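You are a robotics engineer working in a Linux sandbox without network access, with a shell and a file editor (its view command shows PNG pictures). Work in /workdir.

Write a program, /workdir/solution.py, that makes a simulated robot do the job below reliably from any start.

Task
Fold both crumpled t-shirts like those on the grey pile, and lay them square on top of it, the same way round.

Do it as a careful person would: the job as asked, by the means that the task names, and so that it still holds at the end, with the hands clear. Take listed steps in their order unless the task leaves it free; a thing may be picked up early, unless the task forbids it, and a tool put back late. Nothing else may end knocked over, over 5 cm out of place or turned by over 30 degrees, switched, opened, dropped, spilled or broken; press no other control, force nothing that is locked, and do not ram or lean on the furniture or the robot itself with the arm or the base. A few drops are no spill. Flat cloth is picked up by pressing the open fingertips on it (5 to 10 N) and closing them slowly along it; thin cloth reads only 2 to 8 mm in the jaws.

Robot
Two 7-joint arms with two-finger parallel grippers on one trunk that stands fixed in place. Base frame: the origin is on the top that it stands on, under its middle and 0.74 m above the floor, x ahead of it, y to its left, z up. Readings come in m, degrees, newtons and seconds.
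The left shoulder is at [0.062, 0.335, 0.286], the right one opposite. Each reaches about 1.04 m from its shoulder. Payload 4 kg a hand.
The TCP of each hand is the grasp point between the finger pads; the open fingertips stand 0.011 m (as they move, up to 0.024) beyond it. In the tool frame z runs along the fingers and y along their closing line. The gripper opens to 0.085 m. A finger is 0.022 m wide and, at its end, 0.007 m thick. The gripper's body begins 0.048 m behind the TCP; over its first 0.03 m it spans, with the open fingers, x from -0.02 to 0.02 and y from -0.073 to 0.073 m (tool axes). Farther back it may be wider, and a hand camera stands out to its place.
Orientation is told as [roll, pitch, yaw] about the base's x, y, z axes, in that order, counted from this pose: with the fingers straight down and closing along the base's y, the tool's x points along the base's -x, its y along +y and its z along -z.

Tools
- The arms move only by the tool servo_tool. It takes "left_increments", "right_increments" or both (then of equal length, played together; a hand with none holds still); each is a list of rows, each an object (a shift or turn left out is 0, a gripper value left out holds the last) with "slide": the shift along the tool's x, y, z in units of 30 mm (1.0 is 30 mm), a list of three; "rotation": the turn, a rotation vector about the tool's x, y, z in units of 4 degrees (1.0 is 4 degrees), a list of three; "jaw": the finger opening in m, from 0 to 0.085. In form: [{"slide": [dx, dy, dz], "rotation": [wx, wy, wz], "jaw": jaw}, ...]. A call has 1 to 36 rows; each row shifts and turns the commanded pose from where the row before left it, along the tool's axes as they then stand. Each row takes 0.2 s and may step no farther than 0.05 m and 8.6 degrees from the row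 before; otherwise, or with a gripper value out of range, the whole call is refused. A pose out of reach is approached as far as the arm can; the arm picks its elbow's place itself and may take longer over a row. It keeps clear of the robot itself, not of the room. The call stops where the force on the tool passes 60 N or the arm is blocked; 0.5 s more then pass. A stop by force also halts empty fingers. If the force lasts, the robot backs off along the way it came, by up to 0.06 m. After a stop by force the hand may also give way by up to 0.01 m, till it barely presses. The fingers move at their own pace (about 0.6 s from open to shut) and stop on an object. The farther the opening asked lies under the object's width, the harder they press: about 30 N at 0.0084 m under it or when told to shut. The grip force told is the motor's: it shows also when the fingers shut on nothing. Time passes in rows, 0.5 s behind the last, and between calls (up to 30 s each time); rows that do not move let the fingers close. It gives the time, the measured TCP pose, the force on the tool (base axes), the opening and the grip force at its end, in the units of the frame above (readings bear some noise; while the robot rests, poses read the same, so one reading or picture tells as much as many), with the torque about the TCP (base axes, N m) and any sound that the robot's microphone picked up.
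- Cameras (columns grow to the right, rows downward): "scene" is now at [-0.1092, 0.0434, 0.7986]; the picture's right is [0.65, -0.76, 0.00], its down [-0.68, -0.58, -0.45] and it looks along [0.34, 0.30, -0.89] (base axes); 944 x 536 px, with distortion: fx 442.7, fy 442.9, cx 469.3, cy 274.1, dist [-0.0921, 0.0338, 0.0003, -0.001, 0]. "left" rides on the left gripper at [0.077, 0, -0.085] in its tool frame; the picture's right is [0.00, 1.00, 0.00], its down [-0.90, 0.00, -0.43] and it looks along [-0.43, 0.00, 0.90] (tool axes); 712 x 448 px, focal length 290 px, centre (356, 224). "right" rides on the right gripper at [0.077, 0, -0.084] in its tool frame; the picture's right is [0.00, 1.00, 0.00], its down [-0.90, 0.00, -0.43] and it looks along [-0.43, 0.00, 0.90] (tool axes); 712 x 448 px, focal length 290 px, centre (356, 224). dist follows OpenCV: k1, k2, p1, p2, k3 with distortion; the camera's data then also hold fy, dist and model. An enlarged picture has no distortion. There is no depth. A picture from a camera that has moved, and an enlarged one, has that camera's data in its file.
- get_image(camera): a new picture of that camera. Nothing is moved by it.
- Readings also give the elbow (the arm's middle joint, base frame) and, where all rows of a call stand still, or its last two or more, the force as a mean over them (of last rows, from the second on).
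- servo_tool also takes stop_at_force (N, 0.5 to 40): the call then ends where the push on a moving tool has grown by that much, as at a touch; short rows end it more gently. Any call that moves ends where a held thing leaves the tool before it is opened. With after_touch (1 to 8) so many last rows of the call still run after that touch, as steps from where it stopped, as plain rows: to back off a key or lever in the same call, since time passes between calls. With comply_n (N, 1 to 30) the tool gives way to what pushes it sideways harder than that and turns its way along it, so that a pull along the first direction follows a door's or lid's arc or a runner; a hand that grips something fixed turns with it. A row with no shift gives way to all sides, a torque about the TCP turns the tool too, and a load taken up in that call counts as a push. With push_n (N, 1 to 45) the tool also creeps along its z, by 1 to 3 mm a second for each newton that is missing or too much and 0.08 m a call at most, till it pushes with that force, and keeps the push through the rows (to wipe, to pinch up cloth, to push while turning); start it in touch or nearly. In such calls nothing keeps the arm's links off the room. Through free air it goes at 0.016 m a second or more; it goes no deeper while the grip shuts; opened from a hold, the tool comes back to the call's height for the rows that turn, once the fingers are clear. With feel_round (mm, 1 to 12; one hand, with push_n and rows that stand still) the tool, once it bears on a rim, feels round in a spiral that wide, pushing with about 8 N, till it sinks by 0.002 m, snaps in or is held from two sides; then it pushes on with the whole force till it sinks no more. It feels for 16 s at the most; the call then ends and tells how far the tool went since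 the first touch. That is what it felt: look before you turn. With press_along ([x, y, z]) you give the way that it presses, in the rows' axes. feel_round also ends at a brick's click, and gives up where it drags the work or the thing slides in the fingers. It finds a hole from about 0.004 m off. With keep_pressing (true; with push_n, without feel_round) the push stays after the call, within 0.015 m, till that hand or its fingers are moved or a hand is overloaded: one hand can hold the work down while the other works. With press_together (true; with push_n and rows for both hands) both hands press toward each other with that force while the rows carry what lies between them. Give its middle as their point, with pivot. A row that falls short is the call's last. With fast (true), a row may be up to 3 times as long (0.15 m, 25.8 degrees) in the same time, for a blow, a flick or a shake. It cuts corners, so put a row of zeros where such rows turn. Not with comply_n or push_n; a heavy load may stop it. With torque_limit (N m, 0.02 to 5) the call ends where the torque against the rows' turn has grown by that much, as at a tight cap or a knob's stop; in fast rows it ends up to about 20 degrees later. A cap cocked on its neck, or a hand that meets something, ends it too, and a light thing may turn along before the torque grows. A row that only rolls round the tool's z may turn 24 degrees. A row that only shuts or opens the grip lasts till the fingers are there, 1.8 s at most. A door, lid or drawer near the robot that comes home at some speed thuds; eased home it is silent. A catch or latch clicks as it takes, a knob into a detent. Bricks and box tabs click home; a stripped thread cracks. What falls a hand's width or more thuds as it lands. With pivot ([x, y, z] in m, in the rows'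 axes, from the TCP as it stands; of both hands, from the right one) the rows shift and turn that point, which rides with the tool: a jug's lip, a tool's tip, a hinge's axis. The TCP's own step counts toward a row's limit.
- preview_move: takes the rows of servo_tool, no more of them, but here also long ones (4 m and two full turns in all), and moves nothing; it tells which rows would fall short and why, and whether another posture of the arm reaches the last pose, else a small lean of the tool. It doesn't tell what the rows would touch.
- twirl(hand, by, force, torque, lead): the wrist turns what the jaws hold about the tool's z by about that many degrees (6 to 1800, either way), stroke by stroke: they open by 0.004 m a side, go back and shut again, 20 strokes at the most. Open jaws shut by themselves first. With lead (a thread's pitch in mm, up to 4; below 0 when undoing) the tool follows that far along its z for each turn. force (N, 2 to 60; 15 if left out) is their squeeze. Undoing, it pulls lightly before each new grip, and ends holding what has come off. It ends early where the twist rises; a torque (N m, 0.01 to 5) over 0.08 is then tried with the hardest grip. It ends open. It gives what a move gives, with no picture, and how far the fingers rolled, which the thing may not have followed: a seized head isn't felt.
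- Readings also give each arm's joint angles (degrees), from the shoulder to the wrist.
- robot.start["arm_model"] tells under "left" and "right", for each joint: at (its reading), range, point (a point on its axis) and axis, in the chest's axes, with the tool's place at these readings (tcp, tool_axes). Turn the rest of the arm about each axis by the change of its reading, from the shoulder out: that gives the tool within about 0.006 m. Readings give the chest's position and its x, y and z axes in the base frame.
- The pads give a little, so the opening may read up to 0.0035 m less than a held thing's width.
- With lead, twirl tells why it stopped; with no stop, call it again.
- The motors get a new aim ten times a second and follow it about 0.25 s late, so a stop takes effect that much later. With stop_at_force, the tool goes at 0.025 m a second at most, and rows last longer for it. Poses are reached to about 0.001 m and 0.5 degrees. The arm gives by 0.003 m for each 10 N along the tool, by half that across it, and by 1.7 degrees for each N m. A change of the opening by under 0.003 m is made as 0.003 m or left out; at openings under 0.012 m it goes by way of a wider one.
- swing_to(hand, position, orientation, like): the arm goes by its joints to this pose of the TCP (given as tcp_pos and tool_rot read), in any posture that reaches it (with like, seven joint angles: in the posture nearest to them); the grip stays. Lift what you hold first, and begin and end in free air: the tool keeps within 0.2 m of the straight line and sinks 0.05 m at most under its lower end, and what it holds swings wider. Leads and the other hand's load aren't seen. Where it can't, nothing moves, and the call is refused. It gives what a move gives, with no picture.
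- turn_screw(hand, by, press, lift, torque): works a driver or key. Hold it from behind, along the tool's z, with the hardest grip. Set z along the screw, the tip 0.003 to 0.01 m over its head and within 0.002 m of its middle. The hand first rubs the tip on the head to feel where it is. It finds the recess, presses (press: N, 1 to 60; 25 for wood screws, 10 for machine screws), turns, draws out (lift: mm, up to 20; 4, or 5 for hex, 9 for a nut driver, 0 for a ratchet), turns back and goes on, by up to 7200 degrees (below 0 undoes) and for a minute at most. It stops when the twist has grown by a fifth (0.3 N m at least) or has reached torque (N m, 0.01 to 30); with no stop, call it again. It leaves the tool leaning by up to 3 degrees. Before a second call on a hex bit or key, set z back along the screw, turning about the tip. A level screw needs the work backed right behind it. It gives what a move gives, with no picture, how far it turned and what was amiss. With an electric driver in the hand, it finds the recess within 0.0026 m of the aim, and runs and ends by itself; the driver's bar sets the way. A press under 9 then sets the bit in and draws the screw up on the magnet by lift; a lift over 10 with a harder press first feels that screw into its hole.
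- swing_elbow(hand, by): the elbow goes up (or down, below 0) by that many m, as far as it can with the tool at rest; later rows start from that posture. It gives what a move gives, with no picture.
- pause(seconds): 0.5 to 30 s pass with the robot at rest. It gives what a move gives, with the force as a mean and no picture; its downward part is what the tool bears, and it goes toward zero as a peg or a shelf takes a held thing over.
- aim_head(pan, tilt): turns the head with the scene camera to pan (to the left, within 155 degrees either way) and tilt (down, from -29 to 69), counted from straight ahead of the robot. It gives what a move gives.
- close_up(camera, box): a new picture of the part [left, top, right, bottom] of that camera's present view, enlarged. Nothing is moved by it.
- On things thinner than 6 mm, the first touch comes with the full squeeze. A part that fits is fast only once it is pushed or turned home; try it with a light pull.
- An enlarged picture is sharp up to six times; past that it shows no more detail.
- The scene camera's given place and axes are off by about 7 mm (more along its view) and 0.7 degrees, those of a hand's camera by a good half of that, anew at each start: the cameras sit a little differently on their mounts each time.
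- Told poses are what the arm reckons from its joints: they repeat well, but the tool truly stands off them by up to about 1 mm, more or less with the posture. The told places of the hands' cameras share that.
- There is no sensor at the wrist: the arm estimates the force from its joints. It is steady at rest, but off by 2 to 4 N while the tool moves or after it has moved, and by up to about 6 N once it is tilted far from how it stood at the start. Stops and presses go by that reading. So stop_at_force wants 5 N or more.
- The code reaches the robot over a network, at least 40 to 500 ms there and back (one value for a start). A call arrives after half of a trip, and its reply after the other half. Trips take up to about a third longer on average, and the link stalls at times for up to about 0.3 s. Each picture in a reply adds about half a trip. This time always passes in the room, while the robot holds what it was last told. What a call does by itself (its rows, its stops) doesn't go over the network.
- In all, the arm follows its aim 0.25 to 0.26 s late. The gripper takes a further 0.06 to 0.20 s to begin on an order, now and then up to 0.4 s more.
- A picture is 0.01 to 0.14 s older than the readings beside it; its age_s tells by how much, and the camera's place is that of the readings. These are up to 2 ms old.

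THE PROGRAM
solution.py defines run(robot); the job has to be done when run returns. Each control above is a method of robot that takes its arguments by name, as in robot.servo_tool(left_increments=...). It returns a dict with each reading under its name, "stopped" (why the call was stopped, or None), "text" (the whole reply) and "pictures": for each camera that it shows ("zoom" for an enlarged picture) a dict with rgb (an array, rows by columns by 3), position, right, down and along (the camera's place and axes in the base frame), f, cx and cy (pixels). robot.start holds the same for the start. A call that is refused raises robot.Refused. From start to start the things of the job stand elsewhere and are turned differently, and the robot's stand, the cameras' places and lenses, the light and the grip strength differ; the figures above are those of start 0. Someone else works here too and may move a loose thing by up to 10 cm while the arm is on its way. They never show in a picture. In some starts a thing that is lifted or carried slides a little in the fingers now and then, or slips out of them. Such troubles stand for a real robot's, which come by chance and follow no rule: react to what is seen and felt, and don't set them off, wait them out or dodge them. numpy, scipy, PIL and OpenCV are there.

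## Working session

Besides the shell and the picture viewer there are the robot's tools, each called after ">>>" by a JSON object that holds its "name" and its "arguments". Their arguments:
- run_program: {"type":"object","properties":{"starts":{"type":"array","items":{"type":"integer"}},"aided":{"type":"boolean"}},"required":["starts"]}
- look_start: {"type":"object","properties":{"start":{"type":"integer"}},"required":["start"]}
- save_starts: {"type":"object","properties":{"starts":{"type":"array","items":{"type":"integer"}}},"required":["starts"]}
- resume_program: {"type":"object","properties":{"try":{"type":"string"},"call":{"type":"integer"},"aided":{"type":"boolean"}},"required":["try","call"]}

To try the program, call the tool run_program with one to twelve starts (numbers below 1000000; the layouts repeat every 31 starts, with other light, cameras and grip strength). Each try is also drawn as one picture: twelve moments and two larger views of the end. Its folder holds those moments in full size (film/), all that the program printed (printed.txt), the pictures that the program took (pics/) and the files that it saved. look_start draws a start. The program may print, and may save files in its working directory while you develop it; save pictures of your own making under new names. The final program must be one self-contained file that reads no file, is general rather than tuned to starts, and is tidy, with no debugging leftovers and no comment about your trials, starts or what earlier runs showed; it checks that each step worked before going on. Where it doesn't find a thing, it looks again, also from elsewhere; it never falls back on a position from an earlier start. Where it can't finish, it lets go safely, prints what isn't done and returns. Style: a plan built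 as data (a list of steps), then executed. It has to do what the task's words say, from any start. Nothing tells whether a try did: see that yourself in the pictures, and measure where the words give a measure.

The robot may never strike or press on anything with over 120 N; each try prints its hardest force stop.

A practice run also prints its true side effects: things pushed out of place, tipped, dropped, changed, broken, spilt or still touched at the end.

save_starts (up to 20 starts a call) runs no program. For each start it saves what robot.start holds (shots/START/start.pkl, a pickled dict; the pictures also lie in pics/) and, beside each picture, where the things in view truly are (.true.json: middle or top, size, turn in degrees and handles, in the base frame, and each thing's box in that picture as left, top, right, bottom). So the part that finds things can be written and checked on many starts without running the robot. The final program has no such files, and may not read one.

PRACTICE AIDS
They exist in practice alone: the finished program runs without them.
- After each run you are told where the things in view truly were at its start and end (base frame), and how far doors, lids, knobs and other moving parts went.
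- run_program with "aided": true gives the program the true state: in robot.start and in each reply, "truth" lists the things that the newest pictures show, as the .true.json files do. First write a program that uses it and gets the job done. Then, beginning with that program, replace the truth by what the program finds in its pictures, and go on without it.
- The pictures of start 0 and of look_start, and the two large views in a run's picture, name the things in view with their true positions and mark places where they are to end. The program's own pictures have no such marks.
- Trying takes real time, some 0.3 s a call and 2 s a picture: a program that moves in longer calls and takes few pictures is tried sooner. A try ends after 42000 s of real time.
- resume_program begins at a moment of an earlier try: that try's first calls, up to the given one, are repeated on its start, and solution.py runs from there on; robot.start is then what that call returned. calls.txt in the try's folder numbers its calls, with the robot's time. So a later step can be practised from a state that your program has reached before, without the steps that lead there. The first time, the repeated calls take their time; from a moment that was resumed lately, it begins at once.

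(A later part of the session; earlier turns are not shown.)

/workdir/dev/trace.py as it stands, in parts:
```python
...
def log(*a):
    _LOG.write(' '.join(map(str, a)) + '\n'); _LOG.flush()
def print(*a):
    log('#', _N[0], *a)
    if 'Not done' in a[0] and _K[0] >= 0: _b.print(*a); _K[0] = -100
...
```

```bash
cd /workdir && cat dev/trace.py dev/build.sh dev/lg.sh dev/after.py dev/lib.py dev/v6.py dev/ed.py
```

```text
# ---- development logging
import time as _time, sys as _sys, pickle as _pickle, traceback as _tb, builtins as _b
_LOG = open('log.txt', 'w'); _N = [0]; _T0 = _time.time(); _TRUTH = {}; _K = [0]; _LIMIT = [9000]
np.set_printoptions(precision=3, suppress=True, linewidth=250)
def log(*a):
    _LOG.write(' '.join(map(str, a)) + '\n'); _LOG.flush()
def print(*a):
    log('#', _N[0], *a)
    if 'Not done' in a[0] and _K[0] >= 0: _b.print(*a); _K[0] = -100
_call0 = Arms.call
def _call(self, control, **k):
    t = _time.time(); _N[0] += 1
    if t - _T0 > _LIMIT[0]: raise RuntimeError('time limit')
    try:
        o = _call0(self, control, **k)
    except self.robot.Refused as e:
        log('#  REFUSED', control, str(e)[:150], {a: np.round(b, 2) for a, b in k.items() if a in ('position', 'like')}); raise
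    hs = [h for h in HANDS if h + '_increments' in k or k.get('hand') == h] if control != 'preview_move' else []
    log(f"[{_N[0]}] {control[:7]} r{_time.time()-t:.0f}/{_time.time()-_T0:.0f} t{o.get('clock')} {o.get('stopped') or ''}",
        *[f"{h[0]}{len(k.get(h+'_increments', []))}: {self.measured(h)[0]} F{np.round(o[h+'_contact_force']).astype(int)} w{o[h+'_width']} q{np.round(o[h+'_joint angles']).astype(int)}" for h in hs])
    for a, b in o.items():
        if 'reach,' in a or 'fall short' in a or 'sound' in a: log('#    !!', a, str(b)[:200])
    if control in ('get_image', 'close_up'):
        for t_ in o.get('truth', []): _TRUTH['top' if t_['name'][0] == 'f' and t_['centre'][2] > .02 else t_['name'][:3]] = t_
    return o
Arms.call = _call
_sight0 = Eyes.sight
def _sight(self, g, *a, **k):
    S = _sight0(self, g, *a, **k); c = S.chart; _K[0] += 1
    key = 'fol' if g.tint is None else 'red' if g.tint[0] > 0 else 'tea'; T = _TRUTH.get(key)
    rgb = np.uint8(np.clip(np.exp(c.light[..., None] + np.dstack([c.tint[..., 0], 0 * c.light, c.tint[..., 1]]) - c.tint.sum(-1, keepdims=True) / 3) * 228 - 8, 0, 255))
    _pickle.dump(dict(png=cv2.imencode('.png', np.dstack([rgb, np.uint8(c.seen)]))[1], corner=c.corner, cell=c.cell, tint=g.tint, truth=dict(_TRUTH), key=key,
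                      table=(self.table.normals, self.table.offsets), by=_sys._getframe(1).f_code.co_name), open(f's{_N[0]:04d}.pkl', 'wb'))
    log('  sight', key, S.middle, int(S.hidden.sum()), T and [T.get(x) for x in ('own_corners', 'neck', 'lies_open', 'top_z')] if key != 'fol' else T)
    return S
Eyes.sight = _sight
_go0 = Arms.go_to_start
def _go(self, fits, *a):
    f = _sys._getframe(1); f = f.f_back if f.f_code.co_name == 'carry' else f
    log('#', _N[0], 'r%.0f' % (_time.time() - _T0), f.f_locals.get('move', f.f_code.co_name), [(''.join(h[0] for h in x.paths), round(float(x.cost), 1), round(float(x.worst), 1)) for x in fits[:2]])
    return _go0(self, fits, *a)
Arms.go_to_start = _go
_run0 = run
def run(robot):
    if 'left_tcp_pos' not in robot.start: robot.start.update(robot.pause(seconds=0.5))
    try: (variant(robot) if 'variant' in globals() else _run0(robot))
    except Exception: log('#', _tb.format_exc()[-900:]); _b.print('crash')
    log('#', _N[0], 'r%.0f' % (_time.time() - _T0), 'end')
    if _JOB and _JOB[0].stacked:
        P = at(_JOB[0].pile_pose.origin, .05); robot.aim_head(pan=float(bearing(P[:2] + [.11, 0])), tilt=45); p = robot.get_image(camera='scene')['pictures']['scene']
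        l = (P - p['position']) @ np.array([p['right'], p['down'], p['along']]).T; c = l[:2] / l[2] * p['f'] + [p['cx'], p['cy']]; r = np.array([.2, .17]) * p['f'] / l[2]
        o = robot.close_up(camera='scene', box=[int(x) for x in (*(c - r), *(c + r))]); cv2.imwrite('end.jpg', o['pictures']['zoom']['rgb'][..., ::-1]); _pickle.dump(o.get('truth'), open('end.pk', 'wb'))
_JOB = []; _mp0 = make_plan
def make_plan(job): _JOB.append(job); return _mp0(job)
def resumed_job(robot, home, pile, shirt='tea', where=(.28, .05)):
    job = Job(robot); N = heading(home[2] - 180 + np.arange(4) * 90.); job.eyes.table = Table(N, N @ home[:2] + [.181, .2, .61, 1.39])
    job.shirts = [Garment(shirt, np.array([.58, .15] if shirt == 'red' else [-.46, .02]), np.array(where), .005)]
    job.home = Frame(np.array(home[:2]), home[2]); job.pile_pose = job.stacking_pose = Frame(np.array(pile[:2]), pile[2])
    job.pile = Garment('pile', None, np.array(pile[:2]), PILE_TOP); job.pile_shape = filled(mirrored([(-.112, .093), (.112, .093)])); job.pile_under_print = Frame(np.array([.052, 0]), 0)
    return job
def report(job, shirt, P, top):
    shirt.middle, shirt.height = P.origin, top + .015; S = job.eyes.sight(shirt, .45); o = P.local(S.outline) * 1000; T = _TRUTH['red' if shirt.tint[0] > 0 else 'tea']
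    mm = lambda k: (P.local(np.array(T[k])[:, :2]) * 1000).round().astype(int).tolist()
    _b.print('lo', o.min(0).round(), 'hi', o.max(0).round(), 'w', np.round([np.ptp(o[np.abs(o[:, 0] - a) < 4, 1]) for a in (-80, -40, 0, 40, 70)]), 'true', mm('corners'), 'own', mm('own_corners'), T['top_z'])
#!/bin/bash
# build.sh [variant]
cd /workdir; cat src/*.py dev/trace.py ${1:+dev/keytab.py dev/$1.py} > solution.py; python3 -m py_compile solution.py; rm -rf __pycache__; date
#!/bin/bash
cd /workdir; for d in runs/$1; do echo "== ${d#runs/} $(grep -E '^#|Error' $d/log.txt | grep -v 'if t - _T0' | awk '/Not done/{if(n++)next}1' | sed -E "s/\[\('([lr]+)', ([0-9]+)[0-9.]*, ([0-9.]+)\).*/\2/; s/^# *//; s/Setback in '[^']*'//; s/ r[0-9]+ ([a-z_]+ )/ \1/; s/_(sides|pile|aside)//; s/the (first|second) shirt //; s/REFUSED.*/REF/; s/: the sides of.*/SPOILT/; /\^\^|Runtime/d" | cut -c1-${2:-60} | uniq | tr '\n' '|' | cut -c1-${3:-900})"; done
exec(open('/workdir/dev/lib.py').read())
# after.py cols width move-regex half runglobs : first shirt sighting after each such move
import re; ims=[]
for d in [f for g in sys.argv[5:] for f in sorted(glob.glob('/workdir/runs/'+g))]:
    L=open(d+'/log.txt').read(); fs=sorted(glob.glob(d+'/s*.pkl')); v=re.search(r'^# V (.*)',L,re.M)
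    for n,m in re.findall(r'^# (\d+) r\d+ (\w+) \[\(',L,re.M):
        f=[f for f in fs if int(f[-8:-4])>int(n)+8]
        if f and re.search(sys.argv[3],m): ims.append(draw(load_sight(f[0]),f"{d.split('start')[1]}/{n} {m[:4]} {v[1].replace('0.','.') if v else ''}",float(sys.argv[4])))
print(len(ims)); sheet(ims,int(sys.argv[1]),int(sys.argv[2]))
import glob,pickle,time,sys,json
for _f in sorted(glob.glob('/workdir/src/*.py')): exec(compile(open(_f).read(),_f,'exec'))
np.set_printoptions(precision=3,suppress=True,linewidth=200)
class FakeRobot:
    def __init__(s,r): s.start=r
def views(n):
    s=pickle.load(open(f'/workdir/shots/{n}/start.pkl','rb'))
    D=[('scene',s['pictures']['scene'],s)]+pickle.load(open(f'/workdir/runs/019_start{n}/survey.pkl','rb'))
    return [View(p,c,Arms(FakeRobot(r))) for c,p,r in D]
PILES={0:(.279,.925,90),1:(.71,.457,45),5:(.922,.669,45),6:(.179,.775,90),7:(.128,.925,90),12:(.851,.598,45),13:(.229,.875,90),18:(.329,.275,90),26:(.851,.598,45),27:(.329,.175,90),29:(.781,.528,45),30:(.279,.225,90)}
PILES.update({23:(.329,.675,90),2:(.329,.375,90)})
def table_of(n):
    x,y,a=PILES[n]; N=heading(a-90+np.arange(4)*90.); return Table(N,N@[x,y]+[.181,.2,.61,1.39])
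def load_view(path):
    p=json.load(open(path.replace('.png','.json'))); p['rgb']=cv2.imread(path)[...,::-1].copy()
    r={}
    for h,s in (('left',1),('right',-1)):
        r.update({h+'_tcp_pos':[.47,s*.4,.32],h+'_tool_rot':[0,0,0],h+'_elbow':[.16,s*.35,.69],h+'_width':.085})
    cam=path[:-4].split('_')[-1]
    return View(p,'right' if cam=='zoom' else cam,Arms(FakeRobot(r)))
RED,TEAL=np.array([.58,.15]),np.array([-.46,.02])
def draw(S,name=''):
    c=S.chart; im=np.uint8(np.clip(np.exp(c.light[...,None]+np.dstack([c.tint[...,1],0*c.light,c.tint[...,0]]))*220,0,255)); im[~c.seen]//=3
    P=lambda p:tuple(np.round(c.cells(p)).astype(int).tolist())
    cv2.polylines(im,[np.int32(c.cells(S.outline))],True,(0,255,255),1)
    h=S.hem()
    if h:
        F,(a,b)=h; cv2.polylines(im,[np.int32(c.cells(F.place(PATTERN)))],True,(255,0,0),1); cv2.line(im,P(F.place((0,a))),P(F.place((0,b))),(0,255,0),2)
    B=S.body()
    if B: cv2.line(im,P(B.origin),P(B.place((LENGTH,0))),(255,255,255),1)
    for i,t in enumerate(S.tips()[:3]): cv2.circle(im,P(t),4-i,(255,0,255),-1)
    im=im[::-1].copy(); im=np.ascontiguousarray(np.rot90(im)); cv2.putText(im,name,(3,12),0,.45,(255,0,0),1); return im
def sheet(ims,cols,W=320):
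    ims=[cv2.resize(i,(W,W)) for i in ims]
    while len(ims)%cols: ims.append(ims[0]*0)
    cv2.imwrite('/workdir/dev/a.png',np.vstack([np.hstack(ims[i:i+cols]) for i in range(0,len(ims),cols)]))
def load_sight(f):
    d=pickle.load(open(f,'rb')); im=cv2.imdecode(d['png'],-1); n=im.shape[0]; st=np.arange(n)*d['cell']; P=np.stack(np.meshgrid(st,st),-1)+d['corner']; T=Table(*d['table'])
    c=Chart.__new__(Chart); c.places,c.seen,c.corner,c.cell=P,im[...,3]>0,d['corner'],d['cell']; tone=np.log((np.float32(im[...,:3])+8)/228)
    c.light,c.tint=tone.mean(-1),tone[...,::2]-tone[...,1:2]; c.stripe=c.seen&(c.tint[...,1]<-.36)&(c.light>-.9); c.rgb=im[...,:3]
    E=Eyes(None); E.table=T; S=E.find_in(c,Garment('',d['tint'],None,0)); S.d=d; S.truth=d['truth'].get(d['key']); return S
def draw(S,name='',half=.33,hem=True):
    c=S.chart; im=np.uint8(255*(c.rgb[...,::-1]/255.)**.7); im[~c.seen]//=2; im=np.ascontiguousarray(im)
    P=lambda p:tuple(np.round(c.cells(p)).astype(int).tolist())
    h=S.hem() if hem and S.d['by']=='spread' else None
    if h: cv2.line(im,P(h[0].place((0,-h[1]))),P(h[0].place((0,h[1]))),(0,255,0),1)
    if S.truth and 'own_corners' in S.truth and hem:
        for i,t in enumerate(S.truth['own_corners']): cv2.circle(im,P(t[:2]),4,(0,0,255) if i<2 else (255,0,0),-1)
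    x,y=P(S.middle); r=int(half/c.cell); im=cv2.copyMakeBorder(im,r,r,r,r,0)[y:y+2*r,x:x+2*r]
    im=np.ascontiguousarray(np.rot90(im[::-1])); cv2.putText(im,name,(3,int(55*half)),0,1.8*half,(255,0,0),1); return im
def why(fit,room=Room()):
    names=['far','near','j1','j2','j5','j6','wristax','cam']+[f'fix{i}' for i in range(13)]+[f'wall{i}' for _ in room.walls for i in range(13)]; o=[]; B=[]
    for h,K in fit.paths.items():
        s,j,b=strain(h,with_midpoints([k.tip for k in K]),tool_axes(with_midpoints([k.closing for k in K]),with_midpoints([k.lean for k in K])),room.plus(parked_balls(other(h))) if len(fit.paths)==1 else room); B.append(b)
        i,c=np.unravel_index(s.argmax(),s.shape); o.append(f"{h[0]} {names[c]}@{i/2}={s.max():.1f} roll{np.unwrap(j[::2,6],period=360).round().astype(int)} lean{[int(norm(k.lean)) for k in K]}")
    if len(B)==2: g=gaps(B[0],ARM_RADII,B[1],ARM_RADII); i,c=np.unravel_index(g.argmin(),g.shape); o.append(f'gap b{c}@{i/2}={g.min():.3f}')
    return f'{fit.cost:.1f}/{fit.worst:.2f} '+' ; '.join(o)
def variant(robot):
    i=[6,7,13,5,28,30,23,0,1,19,9,24].index(start_no(robot)); _LIMIT[0]=7000; s0=Job.spread
    def spread(self,index):
        global FOLD_AT_SHOULDER,FOLD_AT_HEM,TUCK_PULL,TUCK_TWISTS,STACK_ARCH,STACK_PULL
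        t,k=(i+index)%3,(i//3+index)%2 if i>1 else 0
        FOLD_AT_SHOULDER,FOLD_AT_HEM,TUCK_PULL,TUCK_TWISTS=[(.074,.088,0,(0,90)),(.07,.084,.01,(0,90)),(.076,.088,0,(90,0))][t]
        STACK_ARCH,STACK_PULL=[(44,.005),(52,.009)][k]; log('#','V',f'T{t}K{k}'); return s0(self,index)
    Job.spread=spread; _run0(robot)
def sub(path, old, new):
    path='/workdir/src/'+[f for f in __import__('os').listdir('/workdir/src') if f.startswith(str(path))][0] if isinstance(path,int) else path
    s=open(path).read(); assert s.count(old)==1,(path,old,s.count(old)); open(path,'w').write(s.replace(old,new))
def between(path, a, b, new):
    path='/workdir/src/'+[f for f in __import__('os').listdir('/workdir/src') if f.startswith(str(path))][0] if isinstance(path,int) else path
    s=open(path).read(); i=s.index(a); j=s.index(b,i+1) if b else len(s); open(path,'w').write(s[:i]+new+s[j:])
```

```bash
cd /workdir && ls runs | tail -20; ls runs/032_start1 | head -50; cat dev/t6.py; cat dev/ss.py
```

```text
029_start8
030_start8
031_start0
031_start1
031_start12
031_start19
031_start21
031_start23
032_start0
032_start1
032_start13
032_start19
032_start23
032_start24
032_start28
032_start30
032_start5
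032_start6
032_start7
032_start9
calls.txt
film
film.png
log.txt
pics
printed.txt
s0013.pkl
s0015.pkl
s0017.pkl
s0019.pkl
s0036.pkl
s0038.pkl
s0052.pkl
s0069.pkl
s0086.pkl
s0100.pkl
s0117.pkl
s0134.pkl
s0151.pkl
s0153.pkl
s0169.pkl
s0185.pkl
s0189.pkl
s0205.pkl
s0222.pkl
s0236.pkl
s0257.pkl
s0271.pkl
solution.py
exec(open('/workdir/dev/lib.py').read())
import re; ims=[]
I=lambda v:' '.join('%3d'%round(x) for x in v)
def slen(S):
    p=S.chart.places[S.chart.stripe&S.patch]; return np.sqrt(12*np.linalg.eigvalsh(np.cov(p.T))[1])*1000 if len(p)>9 else 0
for d in [f for g in sys.argv[1:] for f in sorted(glob.glob('/workdir/runs/'+g))]:
    L=open(d+'/log.txt').read(); fs=sorted(glob.glob(d+'/s*.pkl'))
    for m in re.finditer(r'^# (\d+) r\d+ stack \[\(',L,re.M):
      n=int(m[1]); v=re.findall(r'^# V (.*)',L[:m.start()],re.M)[-1:]
      for f in [f for f in fs if int(f[-8:-4])>n+8][:1]:
        S=load_sight(f); T=S.truth
        S0=next(s for s in (load_sight(g) for g in fs[::-1] if int(g[-8:-4])<=n) if s.d['key']==S.d['key']); B=S0.body(); lv=(.03,.1,.192,.262,.33,.36)
        if B is None or S.stripe() is None: print(d.split('start')[1],n,'?'); continue
        w0=(S0.half_widths(B,1,lv)+S0.half_widths(B,-1,lv))*1000
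        F,lo,hi=S.packet(); o=F.local(S.outline)*1000; rect=cv2.minAreaRect(np.float32(o))[1]
        w=[np.ptp(o[np.abs(o[:,0]-a)<4,1]) if (np.abs(o[:,0]-a)<4).any() else 0 for a in(-40,0,40,80,110)]
        s=f"{d.split('start')[1]:>3}/{n} {''.join(v)} strip {I(w0)} s{slen(S0):.0f} | pack {I(w)} s{slen(S):.0f} rect {I(sorted(rect))} fill {cv2.contourArea(np.float32(o))/np.prod(rect):.2f}"
        if T and 'fol' in S.d['truth']:
            G=S.d['truth'].get('top',S.d['truth']['fol']); P=Frame(np.array(G['centre'][:2]),G['yaw']+90); o=P.local(S.outline)*1000
            s+=f" x {I([o[:,0].min(),o[:,0].max()])} y {I([o[:,1].min(),o[:,1].max()])} a{wrap(F.collar-P.collar):.0f} z{T['top_z']*1000:.0f}"
        print(s); ims+=[draw(S0,s[:20],.25,False),draw(S,s[:20],.17,False)]
sheet(ims,8,230)
exec(open('/workdir/dev/lib.py').read())
# ss.py cols width by-regex globs
import re
fs=[f for g in sys.argv[4:] for f in sorted(glob.glob(g))]; ims=[]
for f in fs:
    d=pickle.load(open(f,'rb'))
    if re.search(sys.argv[3],d['by']): ims.append(draw(load_sight(f),f.split('start')[1].replace('/s',' ')[:-4]+' '+d['by'][:5]))
print(len(ims)); sheet(ims,int(sys.argv[1]),int(sys.argv[2]))
```

```bash
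cd /workdir && export OMP_NUM_THREADS=1 && dev/lg.sh '032*' 36 520 && python3 dev/after.py 7 260 'tuck' .27 '032*'
```

```text
== 032_start0 21 set 5|V T1K0|38 haul 1|52 ends 3|68 ends 4|85 hem 2|104 tuck 1|120 tuck 0|140 tow 0|152 tow 0|170 stack 6|V T2K1|189 ends 8|208 hem 1|225 shoulders 2|242 hem 2|261 tuck 1|277 tuck 0|288 r7077 end|
== 032_start1 19 set 3|V T2K0|38 haul 1|52 ends 1|69 ends 1|86 haul 1|100 ends 2|117 ends 1|134 hem 2|153 tuck 6|169 tuck 0|185 SPOILT|V T2K0|189 haul 2|205 ends 1|222 haul 1|236 ends 1|257 haul 1|271 ends 2|282 r7081 end|
== 032_start13 19 set 16|REF|V T2K0|37 haul 3|52 ends 6|68 hem 3|85 shoulders 5|102 ends 4|118 ends 5|137 ends 9|154 haul 1|169 ends 4|185 ends 5|194 : stopped in row 14 (left hand):|V T2K0|201 ends 5|217 hem 3|234 shoulders 5|236 r7011 end|
== 032_start19 19 set 5|V T0K1|37 haul 1|51 ends 1|67 ends 2|84 hem 2|105 tuck 0|121 tuck 0|137 SPOILT|V T0K1|141 ends 1|157 haul 1|172 ends 2|190 tuck 2|206 tuck 0|222 SPOILT|V T0K1|226 ends 4|245 ends 2|264 ends 5|277 r7009 end|
== 032_start23 19 set 5|V T0K0|37 haul 1|51 ends 1|67 hem 1|90 tuck 0|106 tuck 0|124 tow 0|140 stack 6|V T1K1|161 haul 4|176 ends 1|192 hem 2|209 shoulders 2|226 ends 1|243 haul 1|257 ends 1|r hand, keys in paths.items()}, open|266 r7005 end|
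== 032_start24 21 set 4|V T2K1|37 haul 1|51 ends 3|67 hem 2|90 tuck 0|106 tuck 0|126 : has come unfolded|V T2K1|130 ends 3|146 ends 3|167 ends 4|184 haul 0|199 ends 2|215 ends 3|232 hem 2|253 tuck 1|269 tuck 0|285 SPOILT|V T2K1|289 ends 4|305 ends 3|322 hem 2|332 r7205 end|
== 032_start28 V T1K1|23 haul 3|37 ends 1|56 haul 4|70 ends 2|91 ends 1|108 hem 3|127 tuck 2|143 tuck 0|165 stack 9|V T2K0|184 haul 4|199 ends 2|218 hem 3|235 shoulders 5|252 haul 4|266 ends 2|283 ends 1|295 r7020 end|
== 032_start30 V T2K1|23 haul 3|37 haul 3|56 ends 2|75 hem 2|92 hem 3|109 ends 5|126 hem 3|143 hem 3|162 tuck 2|169 : has been moved|175 tuck 2|182 : has been moved|188 tuck 2|195 : has been moved|201 tuck 2|208 : has been moved|214 tuck 2|221 : has been moved|227 tuck 2|234 : has been moved|241 Not done: fold the sides of unde|241 r4258 end|
== 032_start5 22 set 3|V T0K1|39 haul 1|53 ends 1|70 ends 1|87 hem 2|106 tuck 1|122 tuck 0|142 tow 0|152 tow 0|162 tow 0|172 tow 0|182 tow 0|188 : the fingers met nothing|195 tow 0|201 : the fingers met nothing|208 tow 0|214 : the fingers met nothing|221 tow 0|227 : the fingers met nothing|234 tow 0|240 : the fingers met nothing|247 tow 0|253 : the fingers met nothing|260 tow []|260 : the arms find no way to make t|266 tow []|266 : the arms find no way to make t|272 tow []|272 : the arms find no way to make t|278 tow []|278 : th
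== 032_start6 20 set 15|REF|V T0K0|38 haul 3|53 ends 8|69 ends 7|85 ends 7|101 haul 1|117 ends 8|133 ends 7|149 ends 7|165 haul 1|180 haul 1|197 ends 7|213 ends 7|229 haul 1|243 haul 2|252 r7038 end|
== 032_start7 22 set 23|REF|V T1K0|40 haul 4|57 ends 12|75 ends 11|91 haul 2|105 haul 2|119 haul 1|133 ends 11|151 ends 10|167 ends 10|183 haul 2|197 ends 11|215 ends 11|235 hem 4|n sight|251 r7019 end|
== 032_start9 27 set 3|V T1K1|46 haul 1|60 ends 1|77 ends 1|94 haul 1|108 ends 1|125 ends 2|142 hem 2|161 tuck 0|177 tuck 0|193 SPOILT|V T1K1|197 ends 2|214 ends 2|231 ends 2|248 haul 1|262 ends 2|272 r7050 end|
27
```

View /workdir/dev/a.png

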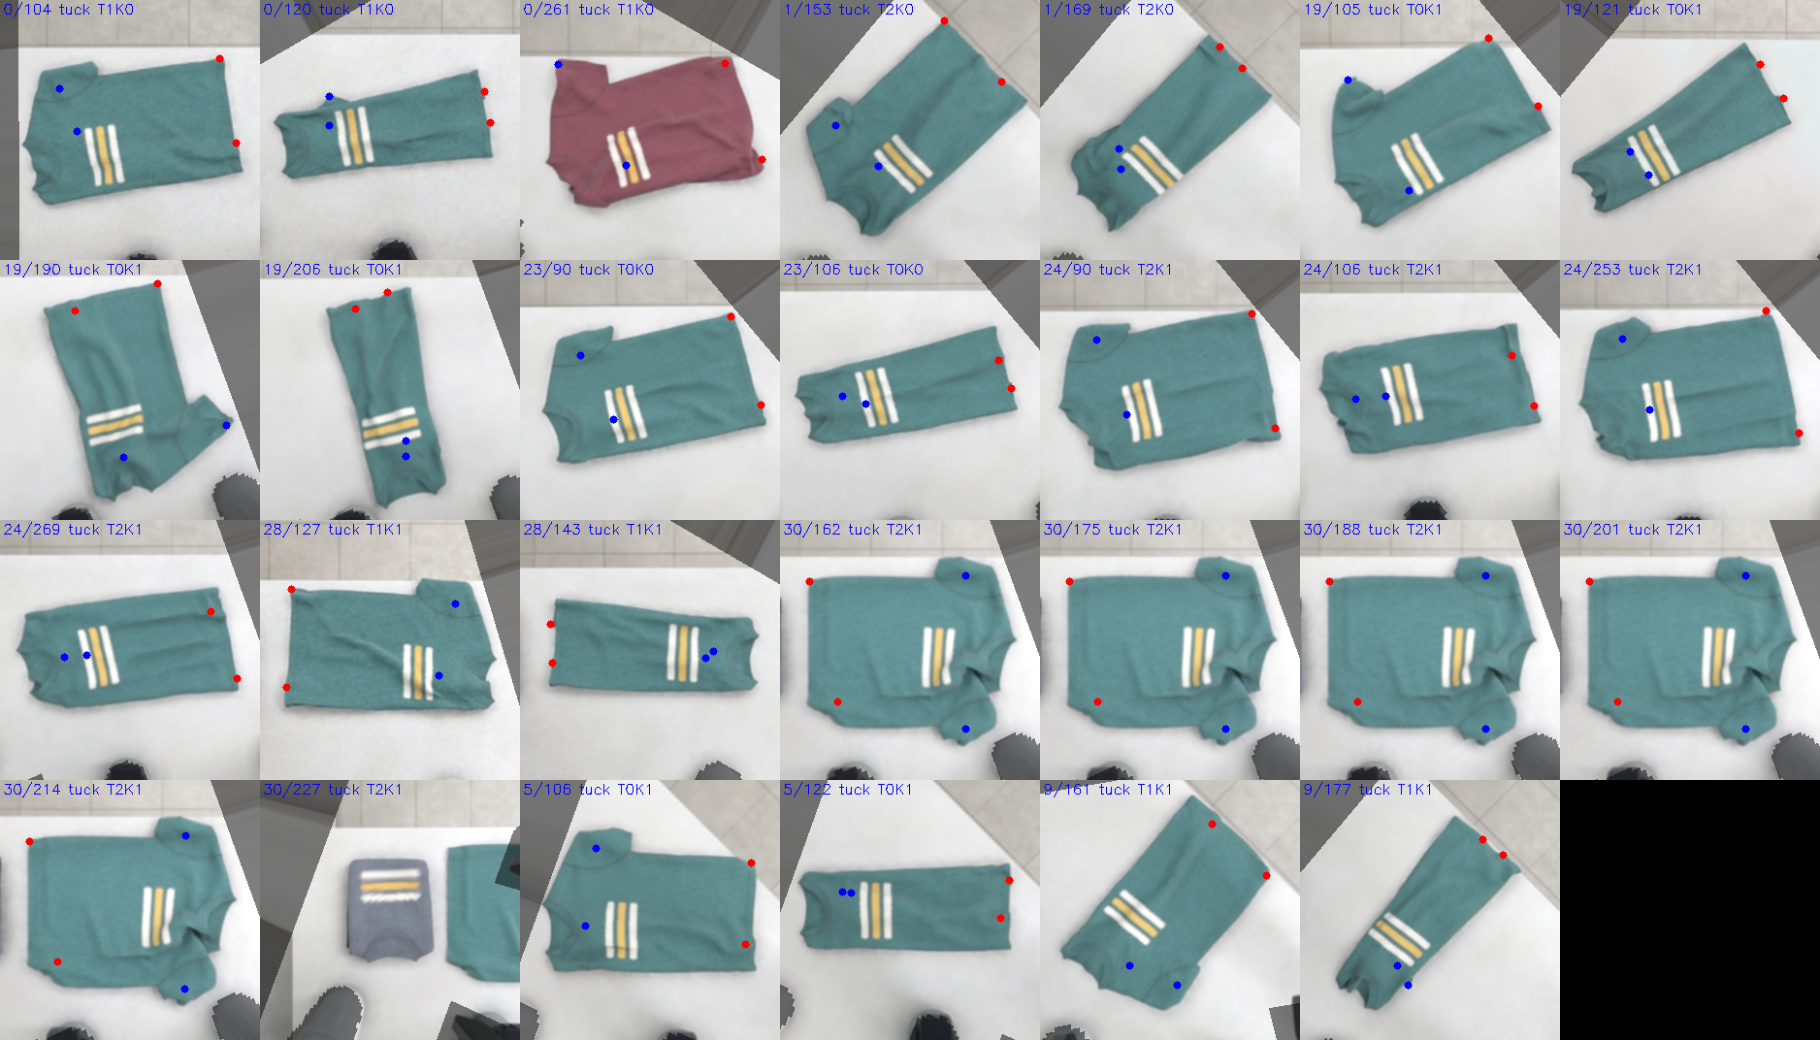

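```bash
cd /workdir && export OMP_NUM_THREADS=1 && python3 dev/t6.py '031*' '032*'
```

```text
  0/176  strip 158 159 158 158 162 157 s105 | pack 155 170 186 200 204 s119 rect 210 226 fill 0.81 x -111 122 y -98 107 a3 z83
  0/309  strip 153 163 169 177 179 175 s118 | pack 160 175 191 200 200 s127 rect 202 216 fill 0.85 x -109 108 y -101 100 a-0 z109
 12/175  strip 145 147 153 162 175 175 s111 | pack 154 162 174 186 183 s117 rect 187 225 fill 0.84 x -118 107 y -84 107 a4 z85
 12/368  strip 146 156 162 166 175 178 s118 | pack 154 160 169 169 166 s111 rect 170 216 fill 0.89 x -115 101 y -86  85 a2 z108
 19/152  strip 159 160 159 163 177 177 s109 | pack 152 166 183 197 204 s113 rect 204 215 fill 0.83 x -119 101 y -103 100 a5 z84
 21/143  strip 135 149 155 159 173 179 s114 | pack 152 166 182 204 211 s111 rect 208 238 fill 0.79 x -117 121 y -95 113 a8 z94
 21/374  strip 152 162 161 167 179 183 s113 | pack 164 176 199 212 214 s120 rect 215 216 fill 0.82 x -109 110 y -104 110 a7 z112
 23/560  strip 137 143 153 163 173 175 s108 | pack 156 163 178 193 200 s116 rect 202 220 fill 0.82 x -115 109 y -92 110 a4 z86
  0/170 T1K0 strip 173 160 149 141 136 133 s111 | pack 151 167 180 187 193 s123 rect 193 217 fill 0.85 x -115 106 y -95  97 a5 z87
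 23/140 T0K0 strip 177 172 167 159 153 147 s112 | pack 166 178 186 198 194 s118 rect 198 228 fill 0.86 x -105 126 y -105  93 a2 z80
 28/165 T1K1 strip 175 176 168 158 154 152 s110 | pack 170 177 194 189 170 s119 rect 195 217 fill 0.86 x -99 119 y -97  98 a1 z88
```

View /workdir/dev/a.png

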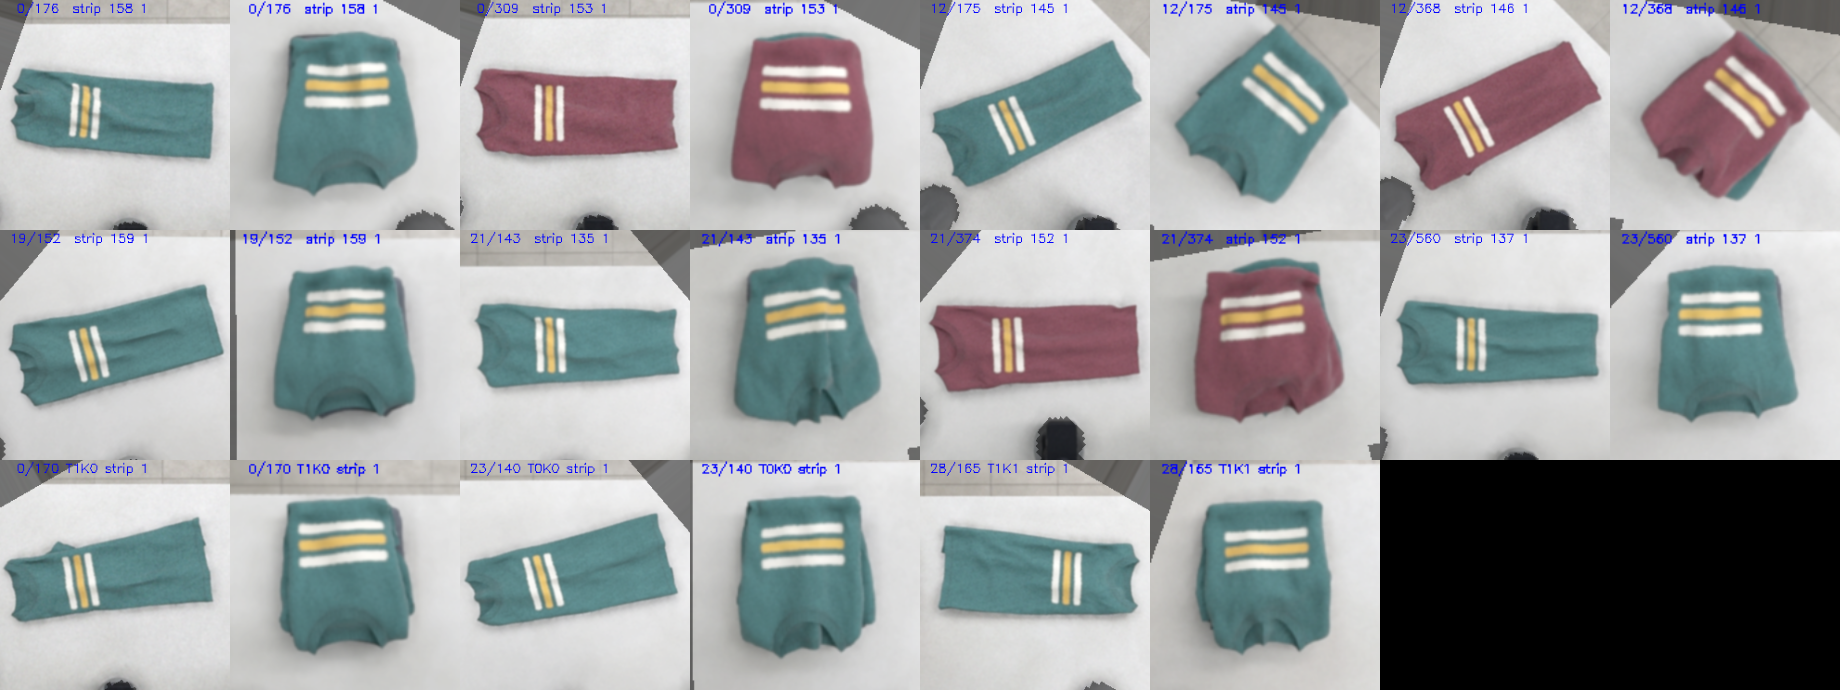

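```bash
cd /workdir && cat > dev/tm.py <<'E'
import re,glob,sys,collections
for d in [f for g in sys.argv[1:] for f in sorted(glob.glob('/workdir/runs/'+g))]:
    L=re.findall(r'^\[(\d+)\] (\w+) r(\d+)/(\d+) t([\d.]+)',open(d+'/log.txt').read(),re.M); c=collections.Counter(); k=collections.Counter(); pr=0; pt=0
    for n,w,r,R,t in L: c[w]+=int(r); c['own']+=int(R)-pr-int(r); pr=int(R); k[w]+=float(t)-pt; pt=float(t)
    print(d[-11:],len(L),pr,int(pt),' '.join(f'{w[:5]} {c[w]}/{k[w]:.0f}' for w in c))
E
python3 dev/tm.py '031*' '032*'; sed -n '/^# 85 /,/^# 120 /p' runs/032_start0/log.txt | cut -c1-60
```

```text
/031_start0 263 4990 967 aim_h 30/25 own 156/0 swing 739/526 servo 4065/416
/031_start1 445 9001 1740 aim_h 10/13 own 283/0 swing 985/866 servo 7723/861
031_start12 299 5718 1077 aim_h 11/14 own 178/0 swing 748/553 servo 4781/511
031_start19 435 9020 1867 aim_h 11/16 own 327/0 swing 1126/955 servo 7556/896
031_start21 292 6006 1210 aim_h 13/14 own 212/0 swing 853/645 servo 4928/551
031_start23 496 9009 1783 aim_h 11/12 own 271/0 swing 1076/901 servo 7651/870
/032_start0 210 7077 893 aim_h 8/12 own 391/0 swing 404/506 servo 6274/375
/032_start1 209 7081 832 aim_h 9/14 own 320/0 swing 364/421 servo 6388/399
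032_start13 174 7011 982 aim_h 9/16 own 634/0 swing 466/614 servo 5902/353
032_start19 204 7009 973 aim_h 9/16 own 427/0 swing 410/542 servo 6163/415
032_start23 195 7005 814 aim_h 7/13 own 370/0 swing 393/459 servo 6235/343
032_start24 244 7205 1084 aim_h 9/13 own 583/0 swing 412/663 servo 6201/408
032_start28 217 7020 873 aim_h 7/14 own 322/0 swing 302/480 servo 6389/380
032_start30 174 4258 657 aim_h 9/14 own 291/0 swing 293/408 servo 3665/236
/032_start5 218 4013 747 aim_h 8/15 own 281/0 swing 312/415 servo 3412/317
/032_start6 186 7038 873 aim_h 8/14 own 376/0 swing 360/467 servo 6294/392
/032_start7 185 7019 781 aim_h 8/15 own 272/0 swing 792/405 servo 5947/362
/032_start9 199 7050 892 aim_h 7/14 own 355/0 swing 385/490 servo 6303/389
# 85 r2805 hem [('lr', 2.2, 0.5), ('lr', 2.7, 0.5)]
[86] swing_t r3/2808 t328.0  r0: [ 0.5  -0.33  0.3 ] F[-1  1
[87] servo_t r1/2809 t329.1  l1: [0.5   0.33  0.299] F[1 0 2
[88] swing_t r2/2810 t331.6  l0: [0.398 0.101 0.158] F[3 3 0
[89] swing_t r5/2815 t339.4  r0: [ 0.37  -0.142  0.159] F[-1
[90] preview r1/2816 tNone 
[91] get_ima r1/2817 tNone 
[92] get_ima r1/2818 tNone 
[93] servo_t r1/2819 t341.2  l4: [0.398 0.101 0.028] F[1 1 0
[94] servo_t r192/3010 t350.4  l14: [0.398 0.099 0.023] F[ 0
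[95] servo_t r101/3111 t358.2  l36: [0.393 0.054 0.198] F[-2
[96] servo_t r29/3140 t360.5  l9: [ 0.442 -0.129  0.007] F[0
[97] servo_t r21/3161 t363.0  l7: [ 0.477 -0.119  0.058] F[ 
[98] servo_t r1/3162 t364.3  l3: [ 0.444 -0.128  0.168] F[3 
[99] swing_t r2/3164 t367.1  l0: [0.5   0.331 0.299] F[2 3 0
[100] servo_t r1/3165 t368.4  r1: [ 0.207 -0.191  0.168] F[-
[101] swing_t r2/3167 t371.7  r0: [ 0.261 -0.041  0.48 ] F[-
[102] get_ima r1/3168 tNone 
  sight tea [0.271 0.022] 0 [[[0.17, -0.215, 0.002], [0.464,
[103] swing_t r1/3169 t373.0  r0: [ 0.252 -0.031  0.48 ] F[-
[104] get_ima r1/3170 tNone 
  sight tea [0.272 0.022] 0 [[[0.17, -0.215, 0.002], [0.464,
# 104 r3170 tuck_sides [('rl', 1.0, 0.1)]
[105] swing_t r2/3172 t376.3  r0: [ 0.5   -0.33   0.299] F[-
[106] servo_t r1/3173 t377.7  l1: [0.5   0.33  0.299] F[2 3 
[107] swing_t r2/3175 t380.7  r0: [ 0.223 -0.167  0.159] F[-
[108] swing_t r2/3177 t384.1  l0: [0.17  0.149 0.158] F[2 2 
[109] preview r0/3178 tNone 
[110] get_ima r1/3178 tNone 
[111] get_ima r1/3179 tNone 
[112] servo_t r1/3180 t385.7  l4: [0.17  0.149 0.028] F[2 2 
[113] servo_t r50/3229 t390.3  l14: [0.169 0.148 0.025] F[1 
[114] servo_t r58/3287 t394.9  l20: [0.163 0.147 0.012] F[2 
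[115] servo_t r20/3307 t397.2  l7: [0.152 0.144 0.063] F[1 0
[116] servo_t r1/3308 t398.4  l3: [0.164 0.147 0.173] F[2 1 
[117] swing_t r3/3311 t402.0  l0: [0.5   0.33  0.299] F[1 0 
[118] servo_t r1/3311 t403.1  r1: [ 0.217 -0.169  0.173] F[-
[119] swing_t r2/3313 t406.3  r0: [ 0.257 -0.053  0.48 ] F[-
[120] get_ima r1/3314 tNone 
  sight tea [0.297 0.022] 0 [[[0.269, -0.198, 0.002], [0.443
# 120 r3314 tuck_sides [('rl', 0.2, 0.1)]
```

```bash
cd /workdir && export OMP_NUM_THREADS=1 && python3 dev/after.py 9 210 'haul|ends|hem|shoul' .33 '032_start6' '032_start7' '032_start13'
```

```text
37
```

View /workdir/dev/a.png

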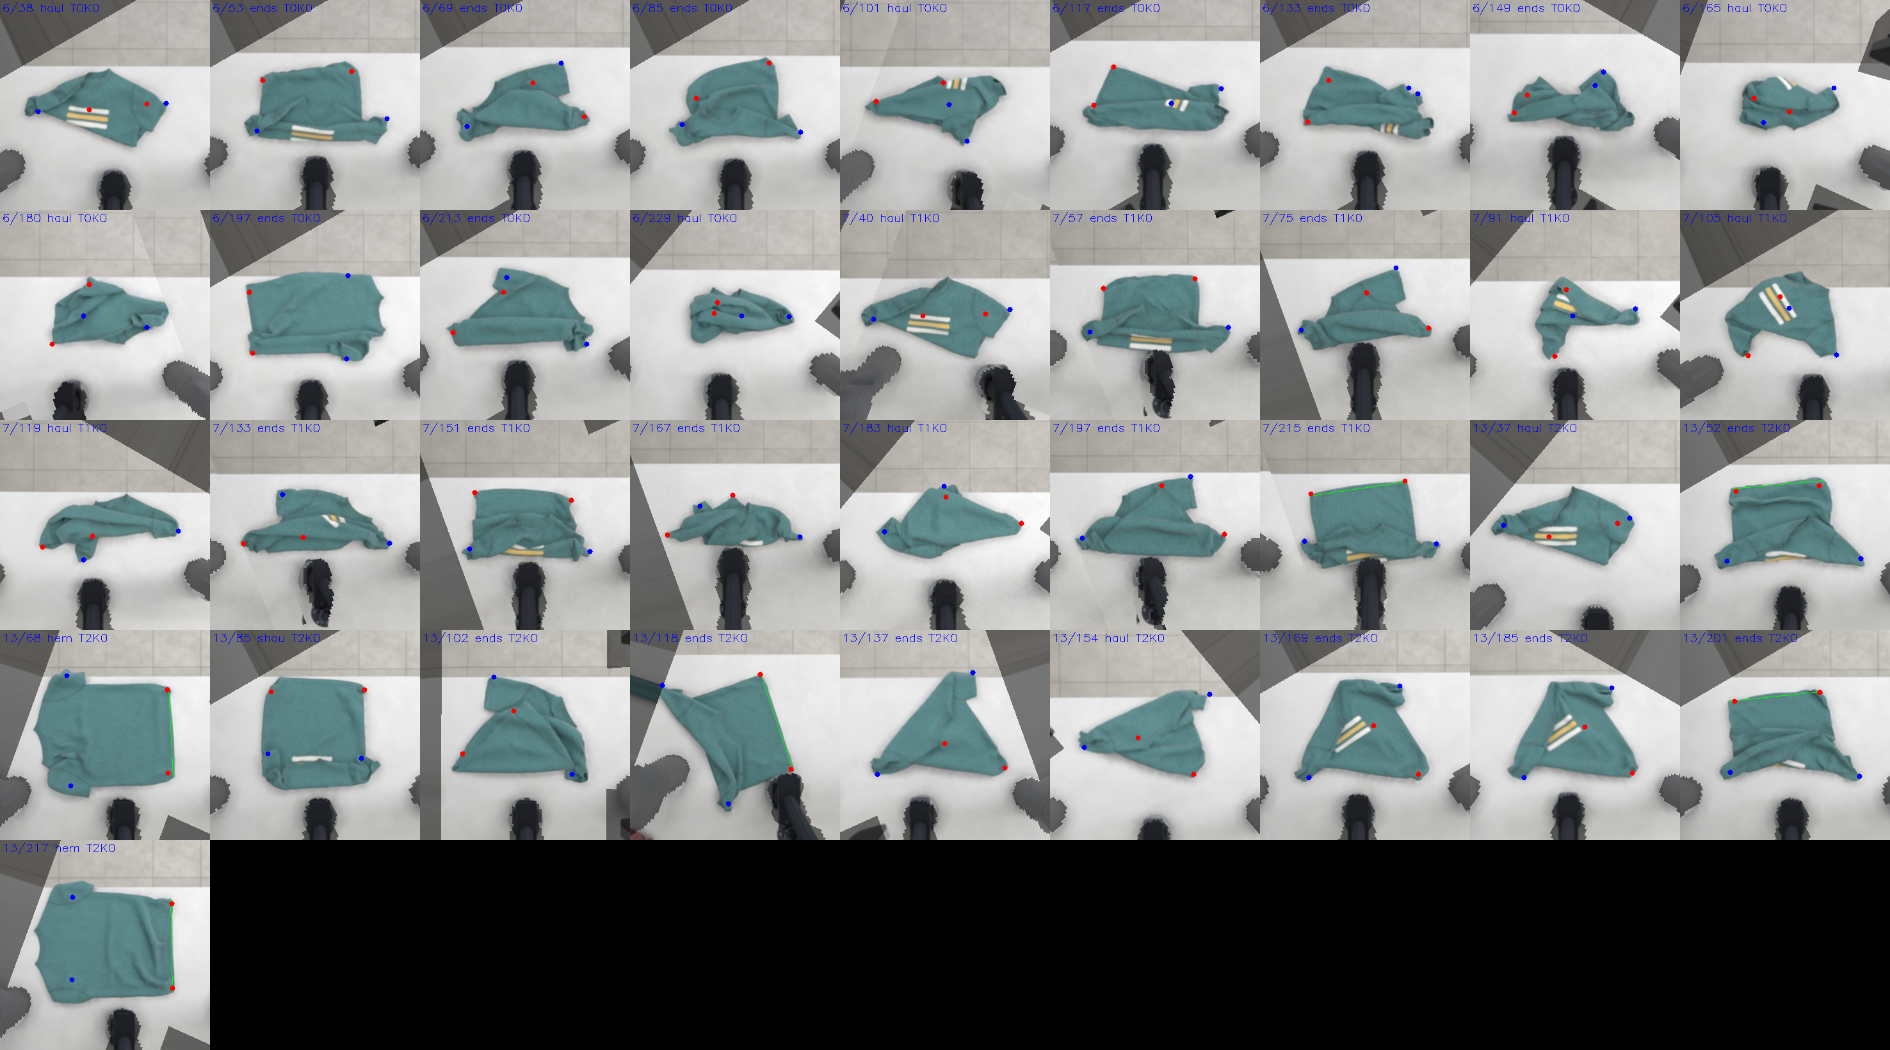

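```bash
cd /workdir && export OMP_NUM_THREADS=1 && python3 dev/after.py 10 195 'haul|ends|hem|shoul' .33 '032_start1' '032_start9' '032_start23' '032_start28' '032_start30' '032_start24'
```

```text
64
```

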